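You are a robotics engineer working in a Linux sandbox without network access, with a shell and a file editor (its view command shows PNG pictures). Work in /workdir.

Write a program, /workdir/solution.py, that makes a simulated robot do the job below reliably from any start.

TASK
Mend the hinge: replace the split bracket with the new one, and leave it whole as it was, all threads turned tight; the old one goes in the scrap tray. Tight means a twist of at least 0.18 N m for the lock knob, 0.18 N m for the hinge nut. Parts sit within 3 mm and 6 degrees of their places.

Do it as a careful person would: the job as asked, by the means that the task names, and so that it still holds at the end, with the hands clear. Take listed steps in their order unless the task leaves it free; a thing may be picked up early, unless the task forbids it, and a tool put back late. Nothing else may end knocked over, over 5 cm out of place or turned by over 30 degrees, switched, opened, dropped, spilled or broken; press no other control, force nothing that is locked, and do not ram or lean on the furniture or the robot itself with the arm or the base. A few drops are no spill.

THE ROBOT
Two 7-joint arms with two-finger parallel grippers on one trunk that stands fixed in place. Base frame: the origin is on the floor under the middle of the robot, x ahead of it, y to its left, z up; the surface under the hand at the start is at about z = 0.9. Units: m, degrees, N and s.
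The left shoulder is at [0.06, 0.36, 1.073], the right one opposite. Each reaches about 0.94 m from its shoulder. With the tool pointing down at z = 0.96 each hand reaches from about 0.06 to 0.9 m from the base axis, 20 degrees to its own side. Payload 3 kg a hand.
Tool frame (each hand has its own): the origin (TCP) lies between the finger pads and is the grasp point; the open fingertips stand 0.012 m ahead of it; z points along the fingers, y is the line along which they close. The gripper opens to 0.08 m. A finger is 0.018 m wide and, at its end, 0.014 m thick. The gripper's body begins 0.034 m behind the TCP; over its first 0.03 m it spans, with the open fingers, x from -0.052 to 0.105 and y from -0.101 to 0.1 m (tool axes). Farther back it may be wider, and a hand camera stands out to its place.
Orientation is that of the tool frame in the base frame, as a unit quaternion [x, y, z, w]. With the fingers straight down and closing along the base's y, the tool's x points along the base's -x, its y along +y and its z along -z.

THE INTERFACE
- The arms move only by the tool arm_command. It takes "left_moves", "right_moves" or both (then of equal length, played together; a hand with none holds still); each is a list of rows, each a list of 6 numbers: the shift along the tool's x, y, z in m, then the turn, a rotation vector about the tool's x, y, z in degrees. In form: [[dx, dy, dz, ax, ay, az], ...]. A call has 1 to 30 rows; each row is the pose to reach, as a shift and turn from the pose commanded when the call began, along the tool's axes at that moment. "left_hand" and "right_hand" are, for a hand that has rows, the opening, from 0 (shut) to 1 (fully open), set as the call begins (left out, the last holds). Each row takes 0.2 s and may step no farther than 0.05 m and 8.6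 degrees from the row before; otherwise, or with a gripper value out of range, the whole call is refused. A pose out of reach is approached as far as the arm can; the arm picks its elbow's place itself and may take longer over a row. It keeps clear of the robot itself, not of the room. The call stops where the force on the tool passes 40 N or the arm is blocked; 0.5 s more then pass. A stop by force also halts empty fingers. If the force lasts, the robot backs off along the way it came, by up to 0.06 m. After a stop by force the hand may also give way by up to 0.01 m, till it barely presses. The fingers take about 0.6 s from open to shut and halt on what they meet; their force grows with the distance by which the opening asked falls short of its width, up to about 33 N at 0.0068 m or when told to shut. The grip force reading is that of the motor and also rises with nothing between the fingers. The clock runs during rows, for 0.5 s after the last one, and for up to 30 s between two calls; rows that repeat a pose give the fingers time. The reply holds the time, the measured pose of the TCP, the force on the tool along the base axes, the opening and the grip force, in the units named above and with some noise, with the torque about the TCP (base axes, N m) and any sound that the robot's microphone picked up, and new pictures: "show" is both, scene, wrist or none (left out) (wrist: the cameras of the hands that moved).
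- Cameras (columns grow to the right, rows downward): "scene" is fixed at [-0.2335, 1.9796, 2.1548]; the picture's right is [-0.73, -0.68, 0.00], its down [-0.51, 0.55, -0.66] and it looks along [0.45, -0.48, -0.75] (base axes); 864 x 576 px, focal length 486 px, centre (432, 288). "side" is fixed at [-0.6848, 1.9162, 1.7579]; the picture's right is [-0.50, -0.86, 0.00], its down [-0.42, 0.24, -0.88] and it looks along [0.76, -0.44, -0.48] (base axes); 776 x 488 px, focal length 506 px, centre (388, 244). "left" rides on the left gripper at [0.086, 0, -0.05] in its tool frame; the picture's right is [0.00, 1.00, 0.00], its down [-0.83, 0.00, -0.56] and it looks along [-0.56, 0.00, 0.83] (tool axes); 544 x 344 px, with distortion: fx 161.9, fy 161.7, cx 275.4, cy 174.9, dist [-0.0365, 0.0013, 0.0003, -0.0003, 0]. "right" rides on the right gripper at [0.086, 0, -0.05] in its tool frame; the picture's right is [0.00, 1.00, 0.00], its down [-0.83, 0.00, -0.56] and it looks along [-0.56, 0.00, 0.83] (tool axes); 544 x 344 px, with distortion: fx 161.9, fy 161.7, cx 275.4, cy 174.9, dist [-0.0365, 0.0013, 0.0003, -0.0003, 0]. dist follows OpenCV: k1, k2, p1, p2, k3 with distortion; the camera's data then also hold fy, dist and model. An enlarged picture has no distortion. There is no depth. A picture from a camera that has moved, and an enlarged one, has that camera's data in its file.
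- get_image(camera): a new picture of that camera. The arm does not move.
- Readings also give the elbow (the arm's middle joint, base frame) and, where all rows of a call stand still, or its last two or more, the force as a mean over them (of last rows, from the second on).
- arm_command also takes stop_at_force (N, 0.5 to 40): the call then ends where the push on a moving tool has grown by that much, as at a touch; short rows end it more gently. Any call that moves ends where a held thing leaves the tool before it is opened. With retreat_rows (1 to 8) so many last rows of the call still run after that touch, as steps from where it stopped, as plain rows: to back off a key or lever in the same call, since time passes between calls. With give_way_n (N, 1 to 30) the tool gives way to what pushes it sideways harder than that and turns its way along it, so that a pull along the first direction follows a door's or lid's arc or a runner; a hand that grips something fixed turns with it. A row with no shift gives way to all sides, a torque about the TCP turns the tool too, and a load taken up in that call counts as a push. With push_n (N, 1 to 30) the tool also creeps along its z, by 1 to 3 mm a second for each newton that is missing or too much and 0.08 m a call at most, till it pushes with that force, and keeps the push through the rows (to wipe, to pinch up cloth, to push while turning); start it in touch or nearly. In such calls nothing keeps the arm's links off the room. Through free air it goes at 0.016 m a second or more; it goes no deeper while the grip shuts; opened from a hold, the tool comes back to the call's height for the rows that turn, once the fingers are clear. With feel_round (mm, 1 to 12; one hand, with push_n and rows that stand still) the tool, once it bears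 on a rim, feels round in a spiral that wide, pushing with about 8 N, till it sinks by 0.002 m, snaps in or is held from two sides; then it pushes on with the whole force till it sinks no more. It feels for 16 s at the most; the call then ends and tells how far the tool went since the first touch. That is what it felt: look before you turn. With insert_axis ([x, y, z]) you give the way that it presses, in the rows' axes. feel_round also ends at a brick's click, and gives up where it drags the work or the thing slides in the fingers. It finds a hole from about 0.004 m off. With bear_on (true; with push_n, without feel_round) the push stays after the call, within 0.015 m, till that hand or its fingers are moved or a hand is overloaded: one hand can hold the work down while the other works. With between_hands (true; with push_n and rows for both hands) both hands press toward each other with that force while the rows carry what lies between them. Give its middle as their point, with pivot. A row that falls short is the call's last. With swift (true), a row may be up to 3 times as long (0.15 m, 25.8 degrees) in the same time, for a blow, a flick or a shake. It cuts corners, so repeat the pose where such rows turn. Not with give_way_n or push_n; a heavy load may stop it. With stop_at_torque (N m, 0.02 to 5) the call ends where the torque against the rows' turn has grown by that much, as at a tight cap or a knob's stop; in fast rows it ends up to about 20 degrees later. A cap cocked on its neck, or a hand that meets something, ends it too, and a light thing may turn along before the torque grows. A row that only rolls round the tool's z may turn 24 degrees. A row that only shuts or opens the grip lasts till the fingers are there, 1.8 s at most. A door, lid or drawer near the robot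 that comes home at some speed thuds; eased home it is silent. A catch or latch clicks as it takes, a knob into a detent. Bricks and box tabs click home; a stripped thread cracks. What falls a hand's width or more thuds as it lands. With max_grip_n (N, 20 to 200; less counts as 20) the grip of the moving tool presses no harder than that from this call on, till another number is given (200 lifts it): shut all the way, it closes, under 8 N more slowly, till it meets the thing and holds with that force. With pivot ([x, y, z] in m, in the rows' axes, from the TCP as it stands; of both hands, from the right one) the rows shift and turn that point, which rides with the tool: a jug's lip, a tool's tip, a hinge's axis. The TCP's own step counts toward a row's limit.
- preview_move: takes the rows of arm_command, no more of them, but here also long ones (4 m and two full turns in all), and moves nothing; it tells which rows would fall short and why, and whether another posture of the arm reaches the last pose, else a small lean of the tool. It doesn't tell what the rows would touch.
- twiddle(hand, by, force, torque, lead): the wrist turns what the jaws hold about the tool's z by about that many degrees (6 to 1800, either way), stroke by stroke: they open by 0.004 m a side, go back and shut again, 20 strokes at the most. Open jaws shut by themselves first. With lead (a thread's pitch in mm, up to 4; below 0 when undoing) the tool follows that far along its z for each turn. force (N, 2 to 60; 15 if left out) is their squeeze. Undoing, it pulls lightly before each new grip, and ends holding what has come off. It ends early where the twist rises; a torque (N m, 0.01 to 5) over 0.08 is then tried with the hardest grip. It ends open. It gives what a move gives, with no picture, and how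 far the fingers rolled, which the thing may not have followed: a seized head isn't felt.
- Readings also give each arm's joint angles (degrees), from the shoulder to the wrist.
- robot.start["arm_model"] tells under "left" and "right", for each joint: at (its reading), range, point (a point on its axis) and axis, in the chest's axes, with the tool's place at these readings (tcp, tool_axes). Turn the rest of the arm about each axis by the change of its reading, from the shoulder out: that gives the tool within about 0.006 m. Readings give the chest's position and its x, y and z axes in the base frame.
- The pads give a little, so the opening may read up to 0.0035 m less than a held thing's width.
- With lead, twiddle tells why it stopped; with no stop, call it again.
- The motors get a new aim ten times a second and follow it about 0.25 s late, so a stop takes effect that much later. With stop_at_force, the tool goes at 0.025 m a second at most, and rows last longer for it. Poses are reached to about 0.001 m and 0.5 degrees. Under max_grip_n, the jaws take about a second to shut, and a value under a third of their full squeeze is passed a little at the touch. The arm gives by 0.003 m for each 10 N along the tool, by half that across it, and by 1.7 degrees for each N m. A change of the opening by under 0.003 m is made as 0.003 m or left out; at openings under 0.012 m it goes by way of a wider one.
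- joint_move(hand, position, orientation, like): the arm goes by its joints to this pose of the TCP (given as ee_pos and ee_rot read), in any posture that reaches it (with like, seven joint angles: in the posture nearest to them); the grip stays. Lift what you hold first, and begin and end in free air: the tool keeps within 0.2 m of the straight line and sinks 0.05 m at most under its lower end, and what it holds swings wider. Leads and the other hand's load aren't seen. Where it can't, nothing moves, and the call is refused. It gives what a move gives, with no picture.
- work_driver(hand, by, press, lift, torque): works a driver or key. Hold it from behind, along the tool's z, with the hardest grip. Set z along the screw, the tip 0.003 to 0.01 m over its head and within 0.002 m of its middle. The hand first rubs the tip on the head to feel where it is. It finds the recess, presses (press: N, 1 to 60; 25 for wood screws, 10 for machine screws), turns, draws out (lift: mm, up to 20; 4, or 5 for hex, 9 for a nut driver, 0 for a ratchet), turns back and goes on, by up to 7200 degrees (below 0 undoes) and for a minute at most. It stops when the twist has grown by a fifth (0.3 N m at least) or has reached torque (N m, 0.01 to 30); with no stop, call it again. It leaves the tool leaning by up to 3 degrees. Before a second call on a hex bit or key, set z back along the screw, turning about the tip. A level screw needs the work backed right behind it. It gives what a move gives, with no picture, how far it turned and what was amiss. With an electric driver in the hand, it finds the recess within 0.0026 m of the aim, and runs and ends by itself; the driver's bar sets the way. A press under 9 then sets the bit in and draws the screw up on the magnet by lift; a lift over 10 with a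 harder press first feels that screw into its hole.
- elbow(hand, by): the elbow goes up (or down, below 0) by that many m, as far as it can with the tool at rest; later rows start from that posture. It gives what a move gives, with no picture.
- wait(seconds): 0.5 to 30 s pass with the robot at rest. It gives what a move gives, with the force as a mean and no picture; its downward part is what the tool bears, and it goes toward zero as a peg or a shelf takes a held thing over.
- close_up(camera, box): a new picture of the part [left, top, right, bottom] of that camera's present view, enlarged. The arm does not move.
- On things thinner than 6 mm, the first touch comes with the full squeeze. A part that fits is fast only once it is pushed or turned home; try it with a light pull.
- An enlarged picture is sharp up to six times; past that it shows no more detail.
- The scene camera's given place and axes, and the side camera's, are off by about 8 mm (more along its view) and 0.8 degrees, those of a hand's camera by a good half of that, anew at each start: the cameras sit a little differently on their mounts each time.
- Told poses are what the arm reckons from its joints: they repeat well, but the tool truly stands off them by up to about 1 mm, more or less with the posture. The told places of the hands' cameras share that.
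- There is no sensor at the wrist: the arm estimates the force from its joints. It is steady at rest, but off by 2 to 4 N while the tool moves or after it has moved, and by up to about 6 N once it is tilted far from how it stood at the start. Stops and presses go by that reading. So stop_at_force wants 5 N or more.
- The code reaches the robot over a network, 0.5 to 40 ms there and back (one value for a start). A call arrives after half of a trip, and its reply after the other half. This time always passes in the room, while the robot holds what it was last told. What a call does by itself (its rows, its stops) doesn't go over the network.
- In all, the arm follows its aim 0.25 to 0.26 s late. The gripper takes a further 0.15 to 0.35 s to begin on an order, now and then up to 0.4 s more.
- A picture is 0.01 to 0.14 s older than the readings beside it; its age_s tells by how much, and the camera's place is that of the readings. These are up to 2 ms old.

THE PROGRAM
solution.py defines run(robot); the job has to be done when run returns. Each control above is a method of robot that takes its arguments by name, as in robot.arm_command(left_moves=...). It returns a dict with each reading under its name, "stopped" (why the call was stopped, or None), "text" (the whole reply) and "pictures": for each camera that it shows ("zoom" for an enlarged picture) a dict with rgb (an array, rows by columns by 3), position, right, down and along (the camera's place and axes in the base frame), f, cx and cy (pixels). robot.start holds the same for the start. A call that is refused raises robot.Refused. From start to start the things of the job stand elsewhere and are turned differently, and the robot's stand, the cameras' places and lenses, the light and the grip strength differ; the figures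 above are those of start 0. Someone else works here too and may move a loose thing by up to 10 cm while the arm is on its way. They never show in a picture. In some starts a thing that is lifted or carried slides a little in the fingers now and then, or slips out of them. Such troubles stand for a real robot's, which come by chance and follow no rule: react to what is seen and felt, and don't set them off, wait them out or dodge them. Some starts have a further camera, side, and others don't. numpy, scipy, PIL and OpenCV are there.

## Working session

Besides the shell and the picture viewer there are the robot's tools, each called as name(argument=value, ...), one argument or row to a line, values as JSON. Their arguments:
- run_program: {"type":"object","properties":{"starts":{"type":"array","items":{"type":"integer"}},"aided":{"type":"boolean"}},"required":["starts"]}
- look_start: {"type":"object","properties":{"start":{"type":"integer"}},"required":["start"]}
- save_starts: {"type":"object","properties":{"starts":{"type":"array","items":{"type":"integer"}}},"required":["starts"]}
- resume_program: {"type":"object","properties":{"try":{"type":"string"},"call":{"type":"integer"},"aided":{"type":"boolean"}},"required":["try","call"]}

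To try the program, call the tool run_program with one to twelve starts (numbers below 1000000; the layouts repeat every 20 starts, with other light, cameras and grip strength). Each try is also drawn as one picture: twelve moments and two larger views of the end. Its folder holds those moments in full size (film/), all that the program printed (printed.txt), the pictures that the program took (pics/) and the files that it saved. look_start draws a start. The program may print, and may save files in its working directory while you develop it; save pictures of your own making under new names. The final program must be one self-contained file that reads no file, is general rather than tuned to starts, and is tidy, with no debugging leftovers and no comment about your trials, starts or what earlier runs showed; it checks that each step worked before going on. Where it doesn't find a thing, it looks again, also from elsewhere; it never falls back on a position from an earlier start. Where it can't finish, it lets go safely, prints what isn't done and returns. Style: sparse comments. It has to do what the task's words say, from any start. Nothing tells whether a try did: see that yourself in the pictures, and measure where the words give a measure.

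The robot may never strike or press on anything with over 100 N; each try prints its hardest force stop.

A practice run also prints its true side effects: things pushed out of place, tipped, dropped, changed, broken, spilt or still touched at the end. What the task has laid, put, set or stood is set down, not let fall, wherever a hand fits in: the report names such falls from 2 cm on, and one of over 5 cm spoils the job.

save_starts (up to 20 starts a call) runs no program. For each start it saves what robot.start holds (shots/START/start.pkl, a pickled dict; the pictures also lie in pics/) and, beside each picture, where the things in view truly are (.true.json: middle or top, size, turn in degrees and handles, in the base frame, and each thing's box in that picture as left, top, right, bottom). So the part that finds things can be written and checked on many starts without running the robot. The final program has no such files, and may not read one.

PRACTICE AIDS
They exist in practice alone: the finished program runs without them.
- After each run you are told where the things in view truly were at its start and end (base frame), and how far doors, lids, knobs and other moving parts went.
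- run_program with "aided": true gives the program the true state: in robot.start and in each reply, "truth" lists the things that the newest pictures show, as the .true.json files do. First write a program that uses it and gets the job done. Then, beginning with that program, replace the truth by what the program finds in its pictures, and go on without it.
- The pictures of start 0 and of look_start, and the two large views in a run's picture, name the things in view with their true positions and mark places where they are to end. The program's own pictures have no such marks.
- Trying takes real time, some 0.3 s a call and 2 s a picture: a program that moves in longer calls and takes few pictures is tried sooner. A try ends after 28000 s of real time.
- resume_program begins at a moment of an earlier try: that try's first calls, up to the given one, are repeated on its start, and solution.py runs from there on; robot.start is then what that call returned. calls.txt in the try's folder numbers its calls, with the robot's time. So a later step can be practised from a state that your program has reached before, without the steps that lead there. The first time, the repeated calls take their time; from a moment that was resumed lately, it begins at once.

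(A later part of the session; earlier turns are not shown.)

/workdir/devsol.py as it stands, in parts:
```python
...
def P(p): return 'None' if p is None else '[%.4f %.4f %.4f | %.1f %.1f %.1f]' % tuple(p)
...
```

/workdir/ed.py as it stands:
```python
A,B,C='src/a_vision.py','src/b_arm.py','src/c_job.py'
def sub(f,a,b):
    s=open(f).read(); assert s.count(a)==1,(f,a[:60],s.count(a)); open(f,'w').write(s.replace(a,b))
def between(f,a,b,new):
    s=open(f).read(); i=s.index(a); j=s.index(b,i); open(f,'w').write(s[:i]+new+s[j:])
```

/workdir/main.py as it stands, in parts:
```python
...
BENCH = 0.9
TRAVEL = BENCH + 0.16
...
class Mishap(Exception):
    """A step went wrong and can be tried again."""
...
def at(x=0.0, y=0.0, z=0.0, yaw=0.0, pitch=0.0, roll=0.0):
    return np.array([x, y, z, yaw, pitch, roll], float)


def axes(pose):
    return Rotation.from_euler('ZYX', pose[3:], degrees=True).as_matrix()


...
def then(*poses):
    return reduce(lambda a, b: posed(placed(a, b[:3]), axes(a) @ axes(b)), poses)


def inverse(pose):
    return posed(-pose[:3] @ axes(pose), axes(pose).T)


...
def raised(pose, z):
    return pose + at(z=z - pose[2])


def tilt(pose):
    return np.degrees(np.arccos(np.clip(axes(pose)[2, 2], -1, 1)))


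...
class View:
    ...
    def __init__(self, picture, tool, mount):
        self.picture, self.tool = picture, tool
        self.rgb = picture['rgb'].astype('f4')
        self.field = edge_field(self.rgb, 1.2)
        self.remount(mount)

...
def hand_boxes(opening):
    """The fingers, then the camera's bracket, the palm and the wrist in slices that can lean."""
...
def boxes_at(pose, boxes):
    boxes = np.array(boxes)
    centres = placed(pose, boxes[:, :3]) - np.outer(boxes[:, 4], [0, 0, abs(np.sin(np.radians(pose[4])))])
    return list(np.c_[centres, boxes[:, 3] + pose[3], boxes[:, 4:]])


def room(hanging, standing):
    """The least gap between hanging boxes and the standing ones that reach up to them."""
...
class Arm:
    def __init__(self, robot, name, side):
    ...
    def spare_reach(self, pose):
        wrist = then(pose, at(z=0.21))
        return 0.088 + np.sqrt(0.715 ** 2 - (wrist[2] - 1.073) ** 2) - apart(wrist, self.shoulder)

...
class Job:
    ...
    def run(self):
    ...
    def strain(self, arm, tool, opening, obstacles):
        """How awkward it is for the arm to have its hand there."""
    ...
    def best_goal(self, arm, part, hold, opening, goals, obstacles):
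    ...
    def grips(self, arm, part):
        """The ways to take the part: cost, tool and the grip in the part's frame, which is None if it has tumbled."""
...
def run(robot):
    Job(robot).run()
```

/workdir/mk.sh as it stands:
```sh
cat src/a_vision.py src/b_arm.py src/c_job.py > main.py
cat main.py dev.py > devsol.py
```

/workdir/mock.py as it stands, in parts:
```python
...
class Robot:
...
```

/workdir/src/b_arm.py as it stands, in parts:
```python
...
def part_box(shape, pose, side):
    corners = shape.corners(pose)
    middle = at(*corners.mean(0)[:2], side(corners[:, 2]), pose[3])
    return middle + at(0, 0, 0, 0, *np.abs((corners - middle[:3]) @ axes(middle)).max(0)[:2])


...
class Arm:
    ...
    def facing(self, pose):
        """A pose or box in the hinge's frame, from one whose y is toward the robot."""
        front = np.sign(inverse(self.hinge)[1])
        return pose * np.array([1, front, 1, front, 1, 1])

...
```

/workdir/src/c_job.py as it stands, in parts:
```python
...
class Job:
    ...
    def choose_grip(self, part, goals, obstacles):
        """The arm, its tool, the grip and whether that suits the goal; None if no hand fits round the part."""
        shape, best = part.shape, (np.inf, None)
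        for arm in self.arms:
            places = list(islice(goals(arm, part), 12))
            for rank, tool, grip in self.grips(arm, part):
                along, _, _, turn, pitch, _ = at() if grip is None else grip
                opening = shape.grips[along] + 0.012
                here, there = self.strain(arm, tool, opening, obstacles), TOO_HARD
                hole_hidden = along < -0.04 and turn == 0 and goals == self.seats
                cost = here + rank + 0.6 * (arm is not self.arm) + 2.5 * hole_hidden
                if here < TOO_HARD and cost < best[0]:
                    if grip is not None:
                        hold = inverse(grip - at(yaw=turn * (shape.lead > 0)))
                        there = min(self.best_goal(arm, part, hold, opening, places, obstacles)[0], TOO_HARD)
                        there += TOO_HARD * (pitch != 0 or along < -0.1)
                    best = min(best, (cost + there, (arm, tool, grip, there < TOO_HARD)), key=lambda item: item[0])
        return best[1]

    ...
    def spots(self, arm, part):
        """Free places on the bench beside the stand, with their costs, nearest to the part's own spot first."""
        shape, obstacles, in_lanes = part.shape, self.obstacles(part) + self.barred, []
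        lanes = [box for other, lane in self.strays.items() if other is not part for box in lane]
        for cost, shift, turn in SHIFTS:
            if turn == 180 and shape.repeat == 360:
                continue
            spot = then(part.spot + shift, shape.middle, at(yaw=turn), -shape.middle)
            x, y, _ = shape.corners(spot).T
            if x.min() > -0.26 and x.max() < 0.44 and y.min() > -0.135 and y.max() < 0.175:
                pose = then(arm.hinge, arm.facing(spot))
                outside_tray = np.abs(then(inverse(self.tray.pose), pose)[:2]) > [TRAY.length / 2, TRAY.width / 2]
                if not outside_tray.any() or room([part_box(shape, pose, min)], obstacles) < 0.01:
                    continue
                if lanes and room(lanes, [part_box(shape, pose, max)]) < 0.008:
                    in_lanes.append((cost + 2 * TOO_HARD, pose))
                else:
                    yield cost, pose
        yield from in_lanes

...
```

```bash
cd /workdir && sed -n 130,463p src/a_vision.py
```

```text
def walls(line, foot, top, bevel):
    return [edge(line, top, bevel), edge(line, foot, bevel, side=-1)]


def holes(z, bevel, *places):
    return [edge(circle(r, x)[::-1], z, bevel, 3, 1 if z else -1, 0.1) for x, r in places]


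def collar(r, bore):
    return [edge(circle(r), 0, side=-1, horizon=-0.35), *holes(0, 0, (0, bore))]


@dataclass(eq=False)
class Shape:
    edges: list
    repeat: float  # the turn after which it looks the same, 0 if round
    grips: dict = None  # places along x to grip it, best first, and its width there
    rise: float = 0.0  # of the TCP over its underside
    push: float = 15.0
    lead: float = 0.0
    tint: callable = None

    def __post_init__(self):
        self.edges = np.vstack(self.edges)
        low, high = self.edges[:, :3].min(0), self.edges[:, :3].max(0)
        self.length, self.width = (high - low)[:2]
        self.height = high[2]
        self.round = self.repeat < 180
        self.middle = at((low[0] + high[0]) / 2 * (not self.round))

    def contours(self, pose, eye):
        """Where on their bevels the edges show to this eye, and how much each counts."""
        points, (weight, side, bevel, horizon) = self.edges[:, :3], self.edges[:, 6:].T
        sight = (eye - pose[:3]) @ axes(pose) - points
        sight /= np.linalg.norm(sight, axis=1, keepdims=True)
        outward = self.edges[:, [4, 3, 5]] * [1, -1, 0]
        face, wall = side * sight[:, 2], (sight * outward).sum(1)
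        crease = (face > 0.1) & (wall > 0.1)
        inset = np.where(crease, 0.5, (face + wall > 0) == (wall > 0.1))
        points = points - outward * (bevel * inset)[:, None] - np.outer(side * bevel * (1 - inset), [0, 0, 1])
        seen = (np.maximum(face, wall) > 0.1) & (face > horizon)
        return points, weight * seen * np.where(crease & (bevel > 0), 0.25, 1)

    def lowest(self, pose):
        return placed(pose, self.edges[:, :3])[:, 2].min() - self.edges[:, 2].min()

    def levelled(self, pose, z=None):
        return then(level(then(pose, self.middle), z), -self.middle)

    def flat_poses(self, pose, z):
        flat = self.levelled(pose, z)
        return [flat, then(flat, at(z=self.height, roll=180))] if self.lead else [flat]

    def corners(self, pose, margin=0.0):
        x, y = self.length / 2 + margin, self.width / 2 + margin
        return placed(then(pose, self.middle), np.array(list(product((-x, x), (-y, y), (0, self.height)))))


BRACKET_LINE = np.vstack([circle(23.8, 0, 46, 314), [[18, -18.7], [177.2, -14], [177.2, 14], [18, 18.7]]])
BRACKET_GRIPS = {0.07: 0.0347, 0.09: 0.0335, 0.05: 0.036, 0.11: 0.0323}
HEAD_LINE = np.vstack([[[-41, -11.2]], circle(22.5, 0, -108, 108), [[-41, 11.2]]])

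NUT = Shape([*walls(circle(12.8), 6, 16, 0), *holes(16, 0, (0, 3.3)), *collar(7, 3.3)], 0, {0: 0.0247}, 0.018, push=7, lead=0.001,
            tint=lambda r, g, b: (g > 1.35 * b) & (g > 0.55 * r) & (r > g))
KNOB = Shape([*walls(star(19.8, 2.3), 9.6, 23, 2), *collar(10, 4.2)], 72, {0: 0.0408}, 0.023, push=7, lead=0.00125,
             tint=lambda r, g, b: (g > 1.5 * b) & (g > 0.68 * r))
CHEEK = Shape([*walls(hull(circle(23), circle(15, 116)), 0, 8, 0.4), *holes(8, 0.4, (0, 4.2), (58, 3.2), (116, 3.2))],
              360, {0.048: 0.039, 0.075: 0.0355, 0.03: 0.0415}, 0.013,
              tint=lambda r, g, b: (r > 1.45 * g) & (g < 1.35 * b + 5))
SPACER = Shape([*walls(slab(-43, 43, 13, 5), 0, 22, 1), *holes(22, 1, (-29, 3.5), (29, 3.5))],
               180, {0: 0.0248, 0.018: 0.0248, -0.018: 0.0248}, 0.018, tint=lambda r, g, b: b > 1.35 * r)
HANDLE = Shape([*walls(HEAD_LINE, 3, 17, 0.6), *holes(17, 0.6, (0, 4.5)), edge(slab(-170, -40, 11, 3), 20, 3),
                edge([[-40, 11], [-170, 11], [-170, -11], [-40, -11]], 0, 3, side=-1)],
               360, dict.fromkeys((-0.068, -0.09, -0.053, -0.115, -0.14), 0.0218), 0.014, push=8)
RING = Shape([*walls(circle(21.8), 0, 8, 0.5), *holes(8, 0.5, (0, 4.5))], 0, {0: 0.0427}, 0.013, push=8)
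SPLIT_BRACKET = Shape([*walls(BRACKET_LINE, 0, 28, 0.7), *holes(28, 0.7, (0, 4.5), (58, 3.5), (116, 3.5))],
                      360, BRACKET_GRIPS, 0.0335)
BRACKET = Shape([*walls(BRACKET_LINE, 0, 28, 0.7), *holes(28, 0.7, (0, 4.5), (58, 3.7), (116, 3.7)),
                 *[edge([[x, -14], [x, 14]], 28, weight=2) for x in (136.8, 160)]], 360, BRACKET_GRIPS, 0.0335)
TRAY = Shape([edge(slab(-123.5, 123.5, 48.5, 8), 30)], 180)


# Seeing

def sample(image, pixels):
    pixels = pixels.astype('f4')
    return cv2.remap(image, pixels[..., 0], pixels[..., 1], cv2.INTER_LINEAR)


def edge_field(image, sigma):
    """Edge strength from 0 to 1, as a vector at twice the gradient's angle."""
    smooth = cv2.GaussianBlur(image, (0, 0), sigma)
    gx, gy = cv2.Sobel(smooth, -1, 1, 0) / 8, cv2.Sobel(smooth, -1, 0, 1) / 8
    xx, yy, xy = (gx * gx).sum(2), (gy * gy).sum(2), (gx * gy).sum(2)
    grain = (1 + 0.012 * smooth.mean(2)) * 1.3 / sigma
    return np.dstack([xx - yy, 2 * xy]) / (cv2.GaussianBlur(xx + yy, (0, 0), 2 * sigma) + grain ** 2)[..., None]


class View:
    """A hand camera's picture, with the tool's pose and the error of the camera's mount."""

    def __init__(self, picture, tool, mount):
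        self.picture, self.tool = picture, tool
        self.rgb = picture['rgb'].astype('f4')
        self.field = edge_field(self.rgb, 1.2)
        self.remount(mount)

    def remount(self, mount):
        hand = axes(self.tool) @ DOWN
        self.eye = self.tool[:3] + hand @ (CAMERA_PLACE + CAMERA_AXES @ mount[:3])
        self.axes = hand @ CAMERA_AXES @ Rotation.from_rotvec(mount[3:]).as_matrix()

    def project(self, points):
        lens, ray = self.picture, (points - self.eye) @ self.axes
        depth = np.maximum(ray[..., 2], 1e-3)
        x, y = ray[..., 0] / depth, ray[..., 1] / depth
        if 'dist' in lens:
            k1, k2, p1, p2, _ = lens['dist']
            r = np.minimum(x * x + y * y, 9)
            gain = 1 + k1 * r + k2 * r * r
            x, y = x * gain + 2 * p1 * x * y + p2 * (r + 2 * x * x), y * gain + p1 * (r + 2 * y * y) + 2 * p2 * x * y
        return np.stack([lens['f'] * x + lens['cx'], lens.get('fy', lens['f']) * y + lens['cy']], -1)

    def shows(self, pixels):
        return (pixels > 1).all(-1) & (pixels < np.subtract(self.rgb.shape[1::-1], 2)).all(-1)

    def plane_field(self, points, res, tint):
        """The edge field on a plane's grid of points, weakened away from the tint."""
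        pixels = self.project(points)
        scale = res * self.picture['f'] / np.linalg.norm(points.mean((0, 1)) - self.eye)
        image = sample(cv2.GaussianBlur(self.rgb, (0, 0), 0.4 * scale) if scale > 1.3 else self.rgb, pixels)
        weight = cv2.erode(self.shows(pixels).astype('f4'), np.ones((5, 5)))
        if tint:
            tinted = tint(*np.moveaxis(cv2.blur(image, (3, 3)), 2, 0))
            weight *= 0.4 + 0.6 * cv2.dilate(tinted.astype('f4'), np.ones((7, 7)))
        return cv2.GaussianBlur(edge_field(image, 1.0) * weight[..., None], (0, 0), 0.8)

    def probe(self, shape, pose, offsets):
        """The picture's edge strength at these pixel offsets across each of the shape's contour points."""
        points, weight = shape.contours(pose, self.eye)
        pixels = self.project(placed(pose, points))
        along = self.project(placed(pose, points + 1e-4 * shape.edges[:, 3:6])) - pixels
        normal = np.c_[along[:, 1], -along[:, 0]] / np.maximum(np.linalg.norm(along, axis=1, keepdims=True), 1e-9)
        field = sample(self.field, pixels[:, None] + offsets[:, None] * normal[:, None])
        nx, ny = normal[:, :1], normal[:, 1:]
        strength = field[..., 0] * (nx * nx - ny * ny) + field[..., 1] * 2 * nx * ny
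        return points, pixels, normal, np.maximum(strength, 0), weight * self.shows(pixels)

    def match(self, shape, pose):
        """How well the lengthwise and the crosswise edges show."""
        *_, strength, weight = self.probe(shape, pose, np.arange(-1, 1.1, 0.5))
        share = shape.edges[:, 3:5] ** 2
        hits = np.minimum(strength.max(1), 1) * weight
        return hits @ share / np.maximum(weight @ share, 0.3 * shape.edges[:, 6] @ share)

    def tinted(self, shape, pose):
        """How much of the top face has the shape's colour."""
        if not shape.tint:
            return 1.0
        rim = shape.edges[(shape.edges[:, 6:8] == 1).all(1)]
        pixels = self.project(placed(pose, rim[:, :3] - 0.003 * np.cross(rim[:, 3:6], [0, 0, 1])))
        colours = sample(cv2.blur(self.rgb, (3, 3)), pixels[None])[0]
        return shape.tint(*colours.T).sum() / max(self.shows(pixels).sum(), 1)


def search(views, shape, poses, reach, turn, res, keep=1):
    """Scored matches of the top face in the plane of each pose, within reach and turn of it; best first."""
    top = shape.edges[shape.edges[:, 7] > 0]
    middle = shape.middle + at(z=np.median(top[:, 2]))
    step = np.degrees(5 * res / shape.length)
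    count = round(min(turn, shape.repeat / 2) / step)
    turns = np.arange(-count, count + 1) * step
    cells = [np.rint(placed(at(yaw=a), top[:, :3] - middle[:3])[:, :2] / res).astype(int) for a in turns]
    half, span = np.abs(cells).max((0, 1)) + 2, int(reach / res)
    templates = np.zeros((len(turns), 2 * half[1] + 1, 2 * half[0] + 1, 2), 'f4')
    for template, a, cell in zip(templates, turns, cells):
        tx, ty, _ = placed(at(yaw=a), top[:, 3:6]).T
        np.add.at(template, tuple((cell + half).T[::-1]),
                  np.c_[ty * ty - tx * tx, -2 * tx * ty] * top[:, 6:7] / top[:, 6].sum())
    x, y = np.meshgrid(*[np.arange(-n - span, n + span + 1) * res for n in half])
    found = []
    for pose in poses:
        plane = then(pose, middle)
        points = placed(plane, np.dstack([x, y, 0 * x]))
        field = np.mean([view.plane_field(points, res, shape.tint) for view in views], 0)
        best, best_turn = np.full((2, 2 * span + 1, 2 * span + 1), -9, 'f4')
        for a, template in zip(turns, templates):
            scores = cv2.matchTemplate(field, template, cv2.TM_CCORR)
            best_turn[scores > best] = a
            best = np.maximum(best, scores)
        for _ in range(keep):
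            i, j = divmod(int(best.argmax()), len(best))
            found.append((best[i, j], then(plane, at((j - span) * res, (i - span) * res, 0, best_turn[i, j]), -middle)))
            cv2.circle(best, (j, i), max(4, span // 8), -9, -1)
    return sorted(found, key=lambda item: -item[0])


def refine(views, shape, pose, slack):
    """Draws the shape onto the pictures' edges; slack is how far it may be off, in mm and degrees of its own axes."""
    slack = np.array(slack) * [1, 1, 1, shape.repeat > 0, 1, 1]
    steps = np.diag([0.001, 0.001, 0.001, 1, 1, 1])[slack > 0]
    prior = np.diag(1.0 / slack[slack > 0] ** 2)
    start, shift = then(pose, shape.middle), np.zeros(len(steps))
    for width in (3, 2.5, 2, 1.5, 1.2, 1, 1, 1):
        offsets = np.arange(-2.5 * width, 2.5 * width + 0.01, 0.5)
        nearby = [then(start, shift @ steps + 0.1 * step, -shape.middle) for step in steps]
        stiffness, pull = prior.copy(), -prior @ shift
        for view in views:
            points, pixels, normal, strength, weight = view.probe(shape, pose, offsets)
            votes = strength ** 2 * np.exp(-0.5 * (offsets / width) ** 2)
            mass = votes.sum(1)
            weight = 0.2 * weight * mass / (mass + 2)
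            slopes = np.array([((view.project(placed(p, points)) - pixels) * normal).sum(1) * 10 for p in nearby])
            stiffness += slopes * weight @ slopes.T
            pull += slopes @ (weight * 1.4 * (votes @ offsets) / (mass + 1e-6))
        shift += np.linalg.solve(stiffness, pull)
        pose = then(start, shift @ steps, -shape.middle)
    return np.mean([view.match(shape, pose) for view in views], 0).min(), pose


def fit_flat(view, shape, pose, reach, turn=4):
    """The shape's score and pose, where its height and lean are known."""
    found = search([view], shape, [pose], reach, turn, 0.0005, keep=2)
    return max((refine([view], shape, p, (3, 3, 0, 3, 0, 0)) for _, p in found), key=lambda item: item[0])


def fit_free(views, shape, poses, reach, turn, res, roll=0):
    """Scored poses near the given ones, best first; a lean is believed only where it clearly fits better."""
    fits = []
    for _, pose in search(views, shape, poses, reach, turn, res)[:4]:
        upright = refine(views, shape, pose, (3, 3, 3, 3, 0, 0))
        leaning = refine(views, shape, pose, (3, 3, 3, 3, 5, roll))
        fits.append(leaning if leaning[0] > upright[0] + 0.04 else upright)
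    return sorted(fits, key=lambda item: -item[0])


def attitudes(shape):
    """The ways in which the shape may lie after a fall, each with the heights over the bench to try it at."""
    if shape.round:
        leans = [then(at(pitch=pitch), at(yaw=spin)) for pitch in np.linspace(0, 180, 14)
                 for spin in range(0, shape.repeat or 1, 18) if shape.lead or pitch < 100]
    else:
        leans = [at(pitch=pitch, roll=roll) for pitch in range(-36, 37, 6) for roll in (0, -20, 20, -45, 45, -90, 90)
                 if abs(roll) < 40 or abs(pitch) < 7]
    return ([(lean, np.arange(0, 0.021, 0.005)) for lean in leans]
            + [(lean, np.arange(0.024, 0.09, 0.004)) for lean in leans if tilt(lean) < 15])


def inside(points, boxes, margin):
    """Which points lie in or under one of the boxes, widened by the margin."""
    found = False
    for box in boxes:
        local = placed(inverse(at(*box[:4])), points)
        found = found | (np.abs(local[..., :2]) < box[4:] + margin).all(-1) & (local[..., 2] < 1.5 * margin)
    return found


def search_space(views, shape, centre, reach, known):
    """For each attitude, the likeliest pose within reach of a centre on the bench and outside the known boxes."""
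    res = np.array([0.0015 + shape.length / 160] * 2 + [0.003])
    span, half = int(reach / res[0]), int((reach + shape.length / 2 + 0.025) / res[0])
    grid = np.mgrid[-half:half + 1, -half:half + 1, :50].T * res + centre[:3]
    space = np.mean([[view.plane_field(layer, res[0], shape.tint) for layer in grid] for view in views], 0)
    space[inside(grid, known, 0.002)] = 0
    windows = sliding_window_view(np.moveaxis(space, 3, 1).copy(), (2 * span + 1,) * 2, (2, 3))
    for lean, heights in attitudes(shape):
        pose = then(lean, -shape.middle)
        pose[2] -= shape.lowest(pose)
        points, weight = shape.contours(pose, np.array([0, 0, 1.0]))
        weight = np.cumsum(weight * (1 + 2 * shape.edges[:, 4] ** 2 * (not shape.round)))
        some = np.searchsorted(weight, (np.arange(64) + 0.5) / 64 * weight[-1])
        found = []
        for turn in range(0, 360, 15) if shape.round else np.arange(0, shape.repeat, 0.75 / shape.length):
            turned = then(at(yaw=turn), pose)
            tx, ty, _ = axes(turned) @ shape.edges[some, 3:6].T
            template = np.c_[ty * ty - tx * tx, -2 * tx * ty].astype('f4')
            cells = placed(turned, points[some]) / res + [half - span, half - span, 0]
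            for z in heights:
                j, i, k = np.rint(cells + [0, 0, z / res[2]]).astype(int).T
                scores = np.tensordot(template, windows[k.clip(0, 49), :, i, j], 2)
                i, j = divmod(scores.argmax(), len(scores))
                found.append((scores[i, j], turned + at(*centre[:3] + res * [j - span, i - span, z / res[2]])))
        yield max(found, key=lambda item: item[0])[1]


def fit_any(views, shape, guesses):
    """Scored poses from guesses at any attitude; lying level counts for a little."""
    fits, slack = [], (3, 3, 3, 4, 8, 8)
    for _, pose in sorted((refine(views, shape, pose, slack) for pose in guesses), key=lambda item: -item[0])[:12]:
        score, pose = refine(views, shape, pose, slack)
        fits.append((score - 0.03 * (tilt(pose) < 165), pose))
        if tilt(pose) < 20:
            fits.append(refine(views, shape, shape.levelled(pose), (3, 3, 3, 3, 0, 0)))
    return fits


def fit_resting(views, shape, pose):
    """The fit at a height where the shape would rest, which counts for a little more."""
    score, pose = refine(views, shape, pose, (2, 2, 0, 2, 0, 0))
    return score + 0.04, pose


def sweep(view, shape, z, reach, keep=6):
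    """Scored guesses at a shape that lies level at height z anywhere under the hand."""
    pose = at(*view.tool[:2], z) - shape.middle
    return search([view], shape, [pose], reach, 180, 0.001 if shape.length < 0.1 else 0.0016, keep)


def sight_nuts(view, hinge, reach):
    """The view with the pixels of the two nuts' tops, in a list; empty where they don't show."""
    fits = [fit_free([view], NUT, [then(hinge, at(x, 0, NUT_SEAT + z)) for z in np.linspace(-reach, reach, 7) * 0.6],
                     reach, 0, 0.0006)[0] for x in STUDS[1:]]
    tops = np.array([then(pose, at(z=NUT.height))[:3] for _, pose in fits])
    return [(view, view.project(tops))] * int(min(score for score, _ in fits) > MATCH + 0.1)


def solve_mount(sightings, hinge):
    """The camera mount's error, the hinge's pose and the misfit, from views and the pixels of the two nuts' tops."""
    height = NUT_SEAT + NUT.height

    def misses(x):
        points = placed(at(*x[6:]), np.array([[0, 0, 0], [STUDS[2] - STUDS[1], 0, 0]]))
        rows = []
        for view, seen in sightings:
            view.remount(x[:6])
            depth = (points - view.eye) @ view.axes[:, 2:]
            rows.append((view.project(points) - seen) * depth / view.picture['f'] / 0.0003)
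        return np.r_[np.ravel(rows), x[:3] / 0.005, x[3:6] / 0.008, (x[8] - BENCH - height) / 0.001]

    guess = np.r_[np.zeros(6), then(hinge, at(STUDS[1], 0, height))[:4]]
    x = least_squares(misses, guess, loss='soft_l1', x_scale=[0.001] * 9 + [0.05]).x
    return x[:6], then(at(*x[6:]), at(-STUDS[1], 0, -height)), np.abs(misses(x)[:-7]).max() * 0.0003
```

```bash
cd /workdir && cat > tr.py <<'EOF'
import sys, numpy as np, mock, main as m
from main import *
np.set_printoptions(precision=3,suppress=True,linewidth=200)
st=int(sys.argv[1]); name=sys.argv[2]
r=mock.Robot(st,float(sys.argv[3]) if len(sys.argv)>3 else 0); J=m.Job(r)
cg=J.choose_grip; la=J.lay_aside; tk=J.take
def H(p): return then(inverse(J.arm.hinge),p)
def g(part,goals,obs):
    c=cg(part,goals,obs)
    if name in part.name:
        print('choose',goals.__name__,H(part.pose),None if not c else (c[0].name,c[2],c[3]))
        if not c or not c[3]:
            for arm in J.arms:
                L=[]
                for rank,tool,grip in J.grips(arm,part):
                    if grip is None or grip[4]: continue
                    op=part.shape.grips[grip[0]]+.012
                    L.append((grip[0],grip[3],round(J.strain(arm,tool,op,obs),1),round(arm.spare_reach(raised(tool,TRAVEL)),3),round(room(boxes_at(tool,hand_boxes(op)),obs),4),round(J.best_goal(arm,part,inverse(grip),op,list(islice(goals(arm,part),12)),obs)[0],1)))
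                print('  ',arm.name,[tuple(map(float,x)) for x in L])
            print('  parts',{p.name[:9]:H(p.pose)[:4] for p in J.parts})
    return c
J.choose_grip=g
def l(part):
    x=la(part)
    if name in part.name: print('laid',J.arm.name,H(part.pose), 'true',H(r.P[[k for k in r.P if k[:4]==name[:4]][0]]))
    return x
J.lay_aside=l
J.steps=[(n,s,tuple(l if a==la else a for a in args)) for n,s,args in J.steps]
m.Mishap.__init__=lambda e,*a: (print('!',a[0]),Exception.__init__(e,*a))[1]
J.run(); print(r.H)
EOF
(OMP_NUM_THREADS=1 python3 tr.py 13 handle > t1.txt 2>&1; OMP_NUM_THREADS=1 python3 tr.py 15 handle >> t1.txt 2>&1) & OMP_NUM_THREADS=1 python3 tr.py 6 handle > t2.txt 2>&1;  OMP_NUM_THREADS=1 python3 tr.py 18 handle >> t2.txt 2>&1; wait; cat t1.txt t2.txt
```

```text
choose spots [-0.     0.     0.053 -0.064 -0.    -0.   ] ('right', array([-0.068,  0.   ,  0.014,  0.   ,  0.   ,  0.   ]), np.True_)
laid right [ 0.008 -0.092  0.     0.033 -0.    -0.   ] true [ 0.008 -0.092 -0.    -0.052 -0.    -0.   ]
choose seats [ 0.007 -0.092  0.     0.043 -0.    -0.   ] None
   right [(-0.068, 0.0, 15.6, 0.041, -0.004, 0.1), (-0.068, 180.0, 16.9, 0.041, -0.004, 1.5), (-0.09, 0.0, 16.7, 0.048, -0.0063, 0.1), (-0.09, 180.0, 18.0, 0.048, -0.0063, 1.4), (-0.053, 0.0, 24.7, 0.035, -0.019, 0.1), (-0.053, 180.0, 26.1, 0.035, -0.019, 1.6), (-0.115, 0.0, 19.5, 0.056, -0.0113, 15.3), (-0.115, 180.0, 20.6, 0.056, -0.0113, 16.6), (-0.14, 0.0, 19.5, 0.063, -0.0117, 12.3), (-0.14, 180.0, 20.6, 0.063, -0.0117, 13.4)]
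   left [(-0.068, 0.0, inf, -0.052, -0.004, inf), (-0.068, 180.0, inf, -0.052, -0.004, 1.6), (-0.09, 0.0, inf, -0.064, -0.0063, inf), (-0.09, 180.0, inf, -0.064, -0.0063, 2.0), (-0.053, 0.0, inf, -0.044, -0.019, inf), (-0.053, 180.0, inf, -0.044, -0.019, 1.3), (-0.115, 0.0, inf, -0.079, -0.0113, inf), (-0.115, 180.0, inf, -0.079, -0.0113, inf), (-0.14, 0.0, inf, -0.094, -0.0117, inf), (-0.14, 180.0, inf, -0.094, -0.0117, inf)]
  parts {'split bra': array([-0.427,  0.066,  0.004,  0.062]), 'new brack': array([-0.001,  0.001,  0.02 , -0.147]), 'friction ': array([  0.   ,  -0.001,   0.048, -45.   ]), 'spacer bl': array([ 0.088, -0.   ,  0.048, -0.01 ]), 'handle ar': array([ 0.007, -0.092,  0.   ,  0.043]), 'hinge che': array([-0.001,  0.147,  0.   , -0.036]), 'lock knob': array([  0.289,   0.103,   0.   , -90.142]), 'inner hin': array([  0.204,   0.125,   0.   , -89.99 ]), 'outer hin': array([  0.224,   0.084,   0.   , -90.054])}
choose spots [ 0.007 -0.092  0.     0.043 -0.    -0.   ] None
   right [(-0.068, 0.0, 15.6, 0.041, -0.004, 0.1), (-0.068, 180.0, 16.9, 0.041, -0.004, 1.6), (-0.09, 0.0, 16.7, 0.048, -0.0063, 0.1), (-0.09, 180.0, 18.0, 0.048, -0.0063, 1.4), (-0.053, 0.0, 24.7, 0.035, -0.019, 0.1), (-0.053, 180.0, 26.1, 0.035, -0.019, 1.6), (-0.115, 0.0, 19.5, 0.056, -0.0113, 0.1), (-0.115, 180.0, 20.6, 0.056, -0.0113, 1.3), (-0.14, 0.0, 19.5, 0.063, -0.0117, 0.1), (-0.14, 180.0, 20.6, 0.063, -0.0117, 1.1)]
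   left [(-0.068, 0.0, inf, -0.052, -0.004, inf), (-0.068, 180.0, inf, -0.052, -0.004, 0.0), (-0.09, 0.0, inf, -0.064, -0.0063, inf), (-0.09, 180.0, inf, -0.064, -0.0063, 0.1), (-0.053, 0.0, inf, -0.044, -0.019, inf), (-0.053, 180.0, inf, -0.044, -0.019, 0.0), (-0.115, 0.0, inf, -0.079, -0.0113, inf), (-0.115, 180.0, inf, -0.079, -0.0113, 0.7), (-0.14, 0.0, inf, -0.094, -0.0117, inf), (-0.14, 180.0, inf, -0.094, -0.0117, 1.3)]
  parts {'split bra': array([-0.427,  0.066,  0.004,  0.062]), 'new brack': array([-0.001,  0.001,  0.02 , -0.147]), 'friction ': array([  0.   ,  -0.001,   0.048, -45.   ]), 'spacer bl': array([ 0.088, -0.   ,  0.048, -0.01 ]), 'handle ar': array([ 0.007, -0.092,  0.   ,  0.043]), 'hinge che': array([-0.001,  0.147,  0.   , -0.036]), 'lock knob': array([  0.289,   0.103,   0.   , -90.142]), 'inner hin': array([  0.204,   0.125,   0.   , -89.99 ]), 'outer hin': array([  0.224,   0.084,   0.   , -90.054])}
choose seats [ 0.007 -0.094  0.002  0.148  1.193 -8.595] ('right', array([ -0.068,   0.   ,   0.014, 180.   ,  15.   ,   0.   ]), np.False_)
   right [(-0.068, 0.0, 15.9, 0.04, -0.0045, 0.1), (-0.068, 180.0, 17.2, 0.04, -0.0045, 1.5), (-0.09, 0.0, 16.4, 0.048, -0.0058, 0.1), (-0.09, 180.0, 17.7, 0.048, -0.0058, 1.4), (-0.053, 0.0, 25.0, 0.035, -0.0195, 0.1), (-0.053, 180.0, 26.5, 0.035, -0.0195, 1.6), (-0.115, 0.0, 19.2, 0.055, -0.0108, 15.3), (-0.115, 180.0, 20.3, 0.055, -0.0108, 16.6), (-0.14, 0.0, 19.9, 0.062, -0.0123, 12.3), (-0.14, 180.0, 20.9, 0.062, -0.0123, 13.4)]
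   left [(-0.068, 0.0, inf, -0.052, -0.0045, inf), (-0.068, 180.0, inf, -0.052, -0.0045, 1.6), (-0.09, 0.0, inf, -0.064, -0.0058, inf), (-0.09, 180.0, inf, -0.064, -0.0058, 2.0), (-0.053, 0.0, inf, -0.043, -0.0195, inf), (-0.053, 180.0, inf, -0.043, -0.0195, 1.3), (-0.115, 0.0, inf, -0.079, -0.0108, inf), (-0.115, 180.0, inf, -0.079, -0.0108, inf), (-0.14, 0.0, inf, -0.094, -0.0123, inf), (-0.14, 180.0, inf, -0.094, -0.0123, inf)]
  parts {'split bra': array([-0.427,  0.066,  0.004,  0.062]), 'new brack': array([-0.001,  0.001,  0.02 , -0.147]), 'friction ': array([  0.   ,  -0.001,   0.048, -45.   ]), 'spacer bl': array([ 0.088, -0.   ,  0.048, -0.01 ]), 'handle ar': array([ 0.007, -0.094,  0.002,  0.148]), 'hinge che': array([-0.001,  0.147,  0.   , -0.036]), 'lock knob': array([  0.289,   0.103,   0.   , -90.142]), 'inner hin': array([  0.204,   0.125,   0.   , -89.99 ]), 'outer hin': array([  0.224,   0.084,   0.   , -90.054])}
laid right [-0.06   0.148  0.     0.062 -0.    -0.   ] true [-0.06   0.148 -0.     0.101 -0.    -0.   ]
choose seats [-0.06   0.148  0.     0.062 -0.    -0.   ] ('left', array([ -0.068,   0.   ,   0.014, 180.   ,   0.   ,   0.   ]), np.True_)
The hinge is mended and the split bracket lies in the scrap tray.
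[ 0.655 -0.04   0.9   90.     0.     0.   ]
choose spots [ 0.    -0.     0.053  0.055 -0.    -0.   ] ('right', array([-0.068,  0.   ,  0.014,  0.   ,  0.   ,  0.   ]), np.True_)
laid right [-0.053  0.148  0.    -0.1   -0.    -0.   ] true [-0.055  0.148  0.     0.013 -0.    -0.   ]
choose seats [-0.054  0.148  0.    -0.102 -0.    -0.   ] ('right', array([-0.068,  0.   ,  0.014,  0.   ,  0.   ,  0.   ]), np.True_)
! the handle arm doesn't go onto its studs
laid right [-0.055  0.148  0.    -0.085 -0.    -0.   ] true [-0.057  0.148  0.     0.008 -0.    -0.   ]
choose seats [-0.055  0.148  0.    -0.085 -0.    -0.   ] ('right', array([ -0.068,   0.   ,   0.014, 180.   ,   0.   ,   0.   ]), np.True_)
The hinge is mended and the split bracket lies in the scrap tray.
[ 0.655 -0.09   0.9   90.     0.     0.   ]
choose spots [-0.    -0.     0.053  0.012 -0.    -0.   ] ('right', array([-0.068,  0.   ,  0.014,  0.   ,  0.   ,  0.   ]), np.True_)
laid right [ 0.006 -0.092  0.     0.035 -0.    -0.   ] true [ 0.004 -0.092  0.     0.048 -0.    -0.   ]
choose seats [ 0.005 -0.092  0.     0.055 -0.    -0.   ] None
   right [(-0.068, 0.0, 11.8, 0.135, 0.0008, 0.0), (-0.068, 180.0, 13.3, 0.135, 0.0008, inf), (-0.09, 0.0, 16.9, 0.143, -0.0077, 0.0), (-0.09, 180.0, 18.3, 0.143, -0.0077, inf), (-0.053, 0.0, 20.5, 0.128, -0.0137, 0.0), (-0.053, 180.0, 22.1, 0.128, -0.0137, inf), (-0.115, 0.0, 19.9, 0.152, -0.0127, 15.3), (-0.115, 180.0, 21.2, 0.152, -0.0127, 16.8), (-0.14, 0.0, 18.4, 0.16, -0.0103, 12.3), (-0.14, 180.0, 19.6, 0.16, -0.0103, 13.6)]
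   left [(-0.068, 0.0, inf, 0.028, 0.0008, inf), (-0.068, 180.0, 13.0, 0.028, 0.0008, 0.0), (-0.09, 0.0, inf, 0.015, -0.0077, inf), (-0.09, 180.0, 18.5, 0.015, -0.0077, 0.0), (-0.053, 0.0, inf, 0.038, -0.0137, inf), (-0.053, 180.0, 21.4, 0.038, -0.0137, 0.0), (-0.115, 0.0, inf, -0.002, -0.0127, inf), (-0.115, 180.0, 22.0, -0.002, -0.0127, 15.6), (-0.14, 0.0, inf, -0.018, -0.0103, inf), (-0.14, 180.0, inf, -0.018, -0.0103, 12.5)]
  parts {'split bra': array([-0.427,  0.065,  0.004,  0.065]), 'new brack': array([-0.001,  0.   ,  0.02 , -0.052]), 'friction ': array([  -0.002,   -0.   ,    0.048, -164.998]), 'spacer bl': array([ 0.088, -0.   ,  0.048,  0.007]), 'handle ar': array([ 0.005, -0.092,  0.   ,  0.055]), 'hinge che': array([-0.   ,  0.147,  0.   ,  0.022]), 'lock knob': array([  0.289,   0.124,   0.   , -89.984]), 'inner hin': array([  0.224,   0.125,   0.   , -89.983]), 'outer hin': array([  0.204,   0.084,   0.   , -89.983])}
choose spots [ 0.005 -0.092  0.     0.055 -0.    -0.   ] None
   right [(-0.068, 0.0, 11.8, 0.135, 0.0008, 0.0), (-0.068, 180.0, 13.3, 0.135, 0.0008, 25.0), (-0.09, 0.0, 16.9, 0.143, -0.0077, 0.0), (-0.09, 180.0, 18.3, 0.143, -0.0077, 2.0), (-0.053, 0.0, 20.5, 0.128, -0.0137, 0.0), (-0.053, 180.0, 22.1, 0.128, -0.0137, 24.9), (-0.115, 0.0, 19.9, 0.152, -0.0127, 0.1), (-0.115, 180.0, 21.2, 0.152, -0.0127, 1.5), (-0.14, 0.0, 18.4, 0.16, -0.0103, 0.1), (-0.14, 180.0, 19.6, 0.16, -0.0103, 1.3)]
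   left [(-0.068, 0.0, inf, 0.028, 0.0008, inf), (-0.068, 180.0, 13.0, 0.028, 0.0008, 0.0), (-0.09, 0.0, inf, 0.015, -0.0077, inf), (-0.09, 180.0, 18.5, 0.015, -0.0077, 0.0), (-0.053, 0.0, inf, 0.038, -0.0137, inf), (-0.053, 180.0, 21.4, 0.038, -0.0137, 0.0), (-0.115, 0.0, inf, -0.002, -0.0127, inf), (-0.115, 180.0, 22.0, -0.002, -0.0127, 0.0), (-0.14, 0.0, inf, -0.018, -0.0103, inf), (-0.14, 180.0, inf, -0.018, -0.0103, 0.0)]
  parts {'split bra': array([-0.427,  0.065,  0.004,  0.065]), 'new brack': array([-0.001,  0.   ,  0.02 , -0.052]), 'friction ': array([  -0.002,   -0.   ,    0.048, -164.998]), 'spacer bl': array([ 0.088, -0.   ,  0.048,  0.007]), 'handle ar': array([ 0.005, -0.092,  0.   ,  0.055]), 'hinge che': array([-0.   ,  0.147,  0.   ,  0.022]), 'lock knob': array([  0.289,   0.124,   0.   , -89.984]), 'inner hin': array([  0.224,   0.125,   0.   , -89.983]), 'outer hin': array([  0.204,   0.084,   0.   , -89.983])}
choose seats [ 0.003 -0.093  0.002  0.104  0.941 -7.107] ('left', array([ -0.068,   0.   ,   0.014, 180.   ,   0.   ,   0.   ]), np.True_)
The hinge is mended and the split bracket lies in the scrap tray.
[ 0.555 -0.04   0.9   90.     0.     0.   ]
choose spots [-0.     0.     0.053  0.009 -0.    -0.   ] ('right', array([-0.068,  0.   ,  0.014,  0.   ,  0.   ,  0.   ]), np.True_)
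laid right [ 0.007  0.088  0.    -0.073 -0.    -0.   ] true [ 0.005  0.088 -0.     0.024 -0.    -0.   ]
choose seats [ 0.008  0.088 -0.    -0.099 -0.    -0.   ] ('right', array([ -0.068,   0.   ,   0.014,   0.   , -12.   ,   0.   ]), np.False_)
   right [(-0.068, 0.0, 15.0, 0.207, -0.0046, 0.1), (-0.068, 180.0, inf, 0.207, -0.0046, 1.5), (-0.09, 0.0, 15.6, 0.216, -0.0056, 0.1), (-0.09, 180.0, inf, 0.216, -0.0056, 1.4), (-0.053, 0.0, 24.0, 0.2, -0.0196, 0.1), (-0.053, 180.0, inf, 0.2, -0.0196, 1.6), (-0.115, 0.0, 18.6, 0.226, -0.0106, 15.4), (-0.115, 180.0, 20.1, 0.226, -0.0106, 16.7), (-0.14, 0.0, 19.7, 0.236, -0.0125, 12.8), (-0.14, 180.0, 21.1, 0.236, -0.0125, 13.9)]
   left [(-0.068, 0.0, inf, 0.09, -0.0046, inf), (-0.068, 180.0, 15.0, 0.09, -0.0046, 1.6), (-0.09, 0.0, inf, 0.075, -0.0056, inf), (-0.09, 180.0, 15.6, 0.075, -0.0056, 2.0), (-0.053, 0.0, inf, 0.1, -0.0196, inf), (-0.053, 180.0, 24.0, 0.1, -0.0196, 1.3), (-0.115, 0.0, inf, 0.058, -0.0106, inf), (-0.115, 180.0, 18.9, 0.058, -0.0106, inf), (-0.14, 0.0, inf, 0.04, -0.0125, inf), (-0.14, 180.0, 20.6, 0.04, -0.0125, inf)]
  parts {'split bra': array([-0.426,  0.065,  0.004,  0.01 ]), 'new brack': array([ 0.001,  0.001,  0.02 , -0.035]), 'friction ': array([  -0.   ,   -0.   ,    0.048, -150.   ]), 'spacer bl': array([ 0.086, -0.   ,  0.048,  0.004]), 'handle ar': array([ 0.008,  0.088, -0.   , -0.099]), 'hinge che': array([-0.059,  0.147,  0.   ,  0.013]), 'lock knob': array([  0.311,   0.063,   0.   , -90.027]), 'inner hin': array([  0.106,   0.145,  -0.   , -90.025]), 'outer hin': array([  0.246,   0.065,   0.   , -89.972])}
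laid right [ 0.01   0.088  0.     0.117 -0.    -0.   ] true [ 0.009  0.088 -0.     0.013 -0.    -0.   ]
choose seats [ 0.01   0.088  0.     0.117 -0.    -0.   ] ('right', array([ -0.068,   0.   ,   0.014,   0.   , -20.   ,   0.   ]), np.False_)
   right [(-0.068, 0.0, 16.8, 0.204, -0.0077, 0.1), (-0.068, 180.0, inf, 0.204, -0.0077, 1.5), (-0.09, 0.0, 14.3, 0.214, -0.0034, 0.1), (-0.09, 180.0, inf, 0.214, -0.0034, 1.4), (-0.053, 0.0, 25.8, 0.197, -0.0227, 0.1), (-0.053, 180.0, inf, 0.197, -0.0227, 1.6), (-0.115, 0.0, 18.1, 0.224, -0.0097, 15.3), (-0.115, 180.0, 19.6, 0.224, -0.0097, 16.6), (-0.14, 0.0, 20.3, 0.233, -0.0134, 12.3), (-0.14, 180.0, 21.6, 0.233, -0.0134, 13.4)]
   left [(-0.068, 0.0, inf, 0.091, -0.0077, inf), (-0.068, 180.0, 16.8, 0.091, -0.0077, 1.6), (-0.09, 0.0, inf, 0.076, -0.0034, inf), (-0.09, 180.0, 14.2, 0.076, -0.0034, 2.0), (-0.053, 0.0, inf, 0.101, -0.0227, inf), (-0.053, 180.0, 25.8, 0.101, -0.0227, 1.3), (-0.115, 0.0, inf, 0.059, -0.0097, inf), (-0.115, 180.0, 18.4, 0.059, -0.0097, inf), (-0.14, 0.0, inf, 0.041, -0.0134, inf), (-0.14, 180.0, 21.1, 0.041, -0.0134, inf)]
  parts {'split bra': array([-0.427,  0.065,  0.004,  0.014]), 'new brack': array([-0.  ,  0.  ,  0.02, -0.03]), 'friction ': array([  -0.001,   -0.001,    0.048, -149.995]), 'spacer bl': array([ 0.085, -0.   ,  0.048,  0.008]), 'handle ar': array([0.01 , 0.088, 0.   , 0.117]), 'hinge che': array([-0.06 ,  0.147,  0.   ,  0.018]), 'lock knob': array([  0.31 ,   0.063,   0.   , -90.022]), 'inner hin': array([  0.105,   0.145,   0.   , -90.021]), 'outer hin': array([  0.245,   0.065,   0.   , -89.968])}
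! the handle arm hangs askew
! out of reach
laid left [ 0.319  0.148  0.    -0.281 -0.    -0.   ] true [ 0.319  0.148 -0.    -0.36  -0.    -0.   ]
choose seats [ 0.319  0.148  0.    -0.281 -0.    -0.   ] ('left', array([ -0.068,   0.   ,   0.014, 180.   ,   0.   ,   0.   ]), np.True_)
The hinge is mended and the split bracket lies in the scrap tray.
[ 0.655 -0.04   0.9   90.     0.     0.   ]
```

```bash
cd /workdir && cat > e13.py <<'EOF'
from ed import *
sub(B,"""    corners = shape.corners(pose)
    middle = at(*corners.mean(0)[:2], side(corners[:, 2]), pose[3])
    return middle + at(0, 0, 0, 0, *np.abs((corners - middle[:3]) @ axes(middle)).max(0)[:2])
""","""    if shape.round and tilt(pose) < 5:
        pose = at(*pose[:3])
    corners = shape.corners(pose)
    middle = at(*corners.mean(0)[:2], side(corners[:, 2]), pose[3])
    return middle + at(0, 0, 0, 0, *np.abs((corners - middle[:3]) @ axes(middle)).max(0)[:2])
""")
sub(C,"""        lanes = [box for other, lane in self.strays.items() if other is not part for box in lane]
""","""        lanes = [box for other, lane in self.strays.items() if other is not part for box in lane]
        lanes += [part_box(other.shape, then(arm.hinge, arm.facing(other.spot)), min)
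                  for other in (self.cheek, self.handle) if other is not part and other.pose[2] > BENCH + 0.04]
""")
sub(C,"2.5 * hole_hidden","3.5 * hole_hidden")
EOF
python3 e13.py && sh mk.sh && (OMP_NUM_THREADS=1 python3 mock.py 0 13 15 18 5 3 16 17 19 0 1 > t1.txt 2>&1 & OMP_NUM_THREADS=1 timeout 560 python3 mock.py 0 6 4 2 14 7 8 9 10 11 12 > t2.txt 2>&1; wait; cat t1.txt t2.txt)
```

```text
13 t 796 calls 445 pics 121 cpu 53 ok out:L inn:R loc:L hin:L' spa:R0.018 han:R fri:R spl:R new:L' fri:R spa:R0.018 han:L' hin:L' loc:L inn:L out:L []
15 t 758 calls 436 pics 115 cpu 36 ok out:R inn:R loc:R hin:R spa:R han:R fri:R spl:R new:L' fri:R spa:R han:R' hin:R loc:R inn:R out:R []
18 t 746 calls 411 pics 110 cpu 36 ok out:L inn:R loc:L hin:L' spa:L' han:R fri:R spl:R new:L' fri:R spa:L' han:L' hin:L' loc:L inn:L out:L []
5 t 825 calls 473 pics 123 cpu 37 ok out:R inn:R loc:R hin:R spa:R han:R fri:R spl:R new:R0.11' new:L' fri:R spa:R han:L' hin:L' loc:L inn:L out:L []
3 t 785 calls 455 pics 122 cpu 36 ok out:R inn:R loc:L hin:L' spa:L' han:L' fri:L' spl:R new:L new:L' fri:L spa:L' han:L' hin:L' loc:L inn:L out:L []
16 t 762 calls 428 pics 122 cpu 49 ok out:R inn:R loc:L hin:L' spa:L' han:L' fri:L' spl:R new:L' fri:L spa:L' han:L' hin:L' loc:L inn:L out:L []
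17 t 746 calls 419 pics 112 cpu 33 ok out:L inn:R loc:L hin:L' spa:L0.018' han:L' fri:L' spl:R new:L' fri:L spa:L0.018' han:L' hin:L' loc:L inn:L out:L []
19 t 752 calls 412 pics 117 cpu 47 ok out:R inn:R loc:L hin:L' spa:L' han:L' fri:L' spl:R new:L' fri:L spa:L' han:L' hin:L' loc:L inn:L out:L []
0 t 770 calls 434 pics 115 cpu 35 ok out:R inn:R loc:L hin:L' spa:L' han:L' fri:L' spl:R new:L' fri:L spa:L' han:L' hin:L' loc:L inn:L out:L []
1 t 744 calls 414 pics 112 cpu 33 ok out:R inn:R loc:L hin:L' spa:L' han:L' fri:L' spl:R new:L' fri:L spa:L' han:L' hin:L' loc:L inn:L out:L []
6 t 734 calls 407 pics 110 cpu 34 ok out:R inn:R loc:R hin:R spa:R han:R fri:R spl:R new:L' fri:R spa:L' han:L' hin:L' loc:L inn:L out:L []
4 t 756 calls 428 pics 113 cpu 34 ok out:R inn:R loc:R hin:R spa:R han:R fri:R spl:R new:L' fri:R spa:R han:L' hin:L' loc:L inn:L out:L []
2 t 757 calls 419 pics 111 cpu 36 ok out:R inn:R loc:L hin:L' spa:L' han:R fri:R spl:R new:L' fri:R spa:L' han:L' hin:L' loc:L inn:L out:L []
14 t 737 calls 420 pics 112 cpu 34 ok out:L inn:L loc:L hin:L' spa:L' han:L' fri:L' spl:R new:L' fri:L spa:L' han:L' hin:L' loc:L inn:L out:L []
7 t 727 calls 399 pics 111 cpu 37 ok out:R inn:R loc:L hin:L' spa:L' han:L' fri:L' spl:R new:L0.09' fri:L spa:L' han:L' hin:L' loc:L inn:L out:L []
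8 t 738 calls 413 pics 112 cpu 34 ok out:R inn:R loc:L hin:L' spa:L' han:L' fri:L' spl:R new:L' fri:L spa:L' han:L' hin:L' loc:L inn:L out:L []
9 t 740 calls 415 pics 112 cpu 33 ok out:R inn:R loc:L hin:L' spa:L' han:L' fri:L' spl:R new:L' fri:L spa:L' han:L' hin:L' loc:L inn:L out:L []
10 t 742 calls 413 pics 112 cpu 33 ok out:R inn:R loc:L hin:L' spa:L' han:L' fri:L' spl:R new:L0.09' fri:L spa:L' han:L' hin:L' loc:L inn:L out:L []
11 t 728 calls 402 pics 110 cpu 32 ok out:R inn:R loc:L hin:L' spa:L' han:L' fri:L' spl:R new:L' fri:L spa:L' han:L' hin:L' loc:L inn:L out:L []
12 t 721 calls 403 pics 110 cpu 33 ok out:L inn:L loc:L hin:L' spa:L' han:L' fri:L' spl:R new:L' fri:L spa:L' han:L' hin:L' loc:L inn:L out:L []
```

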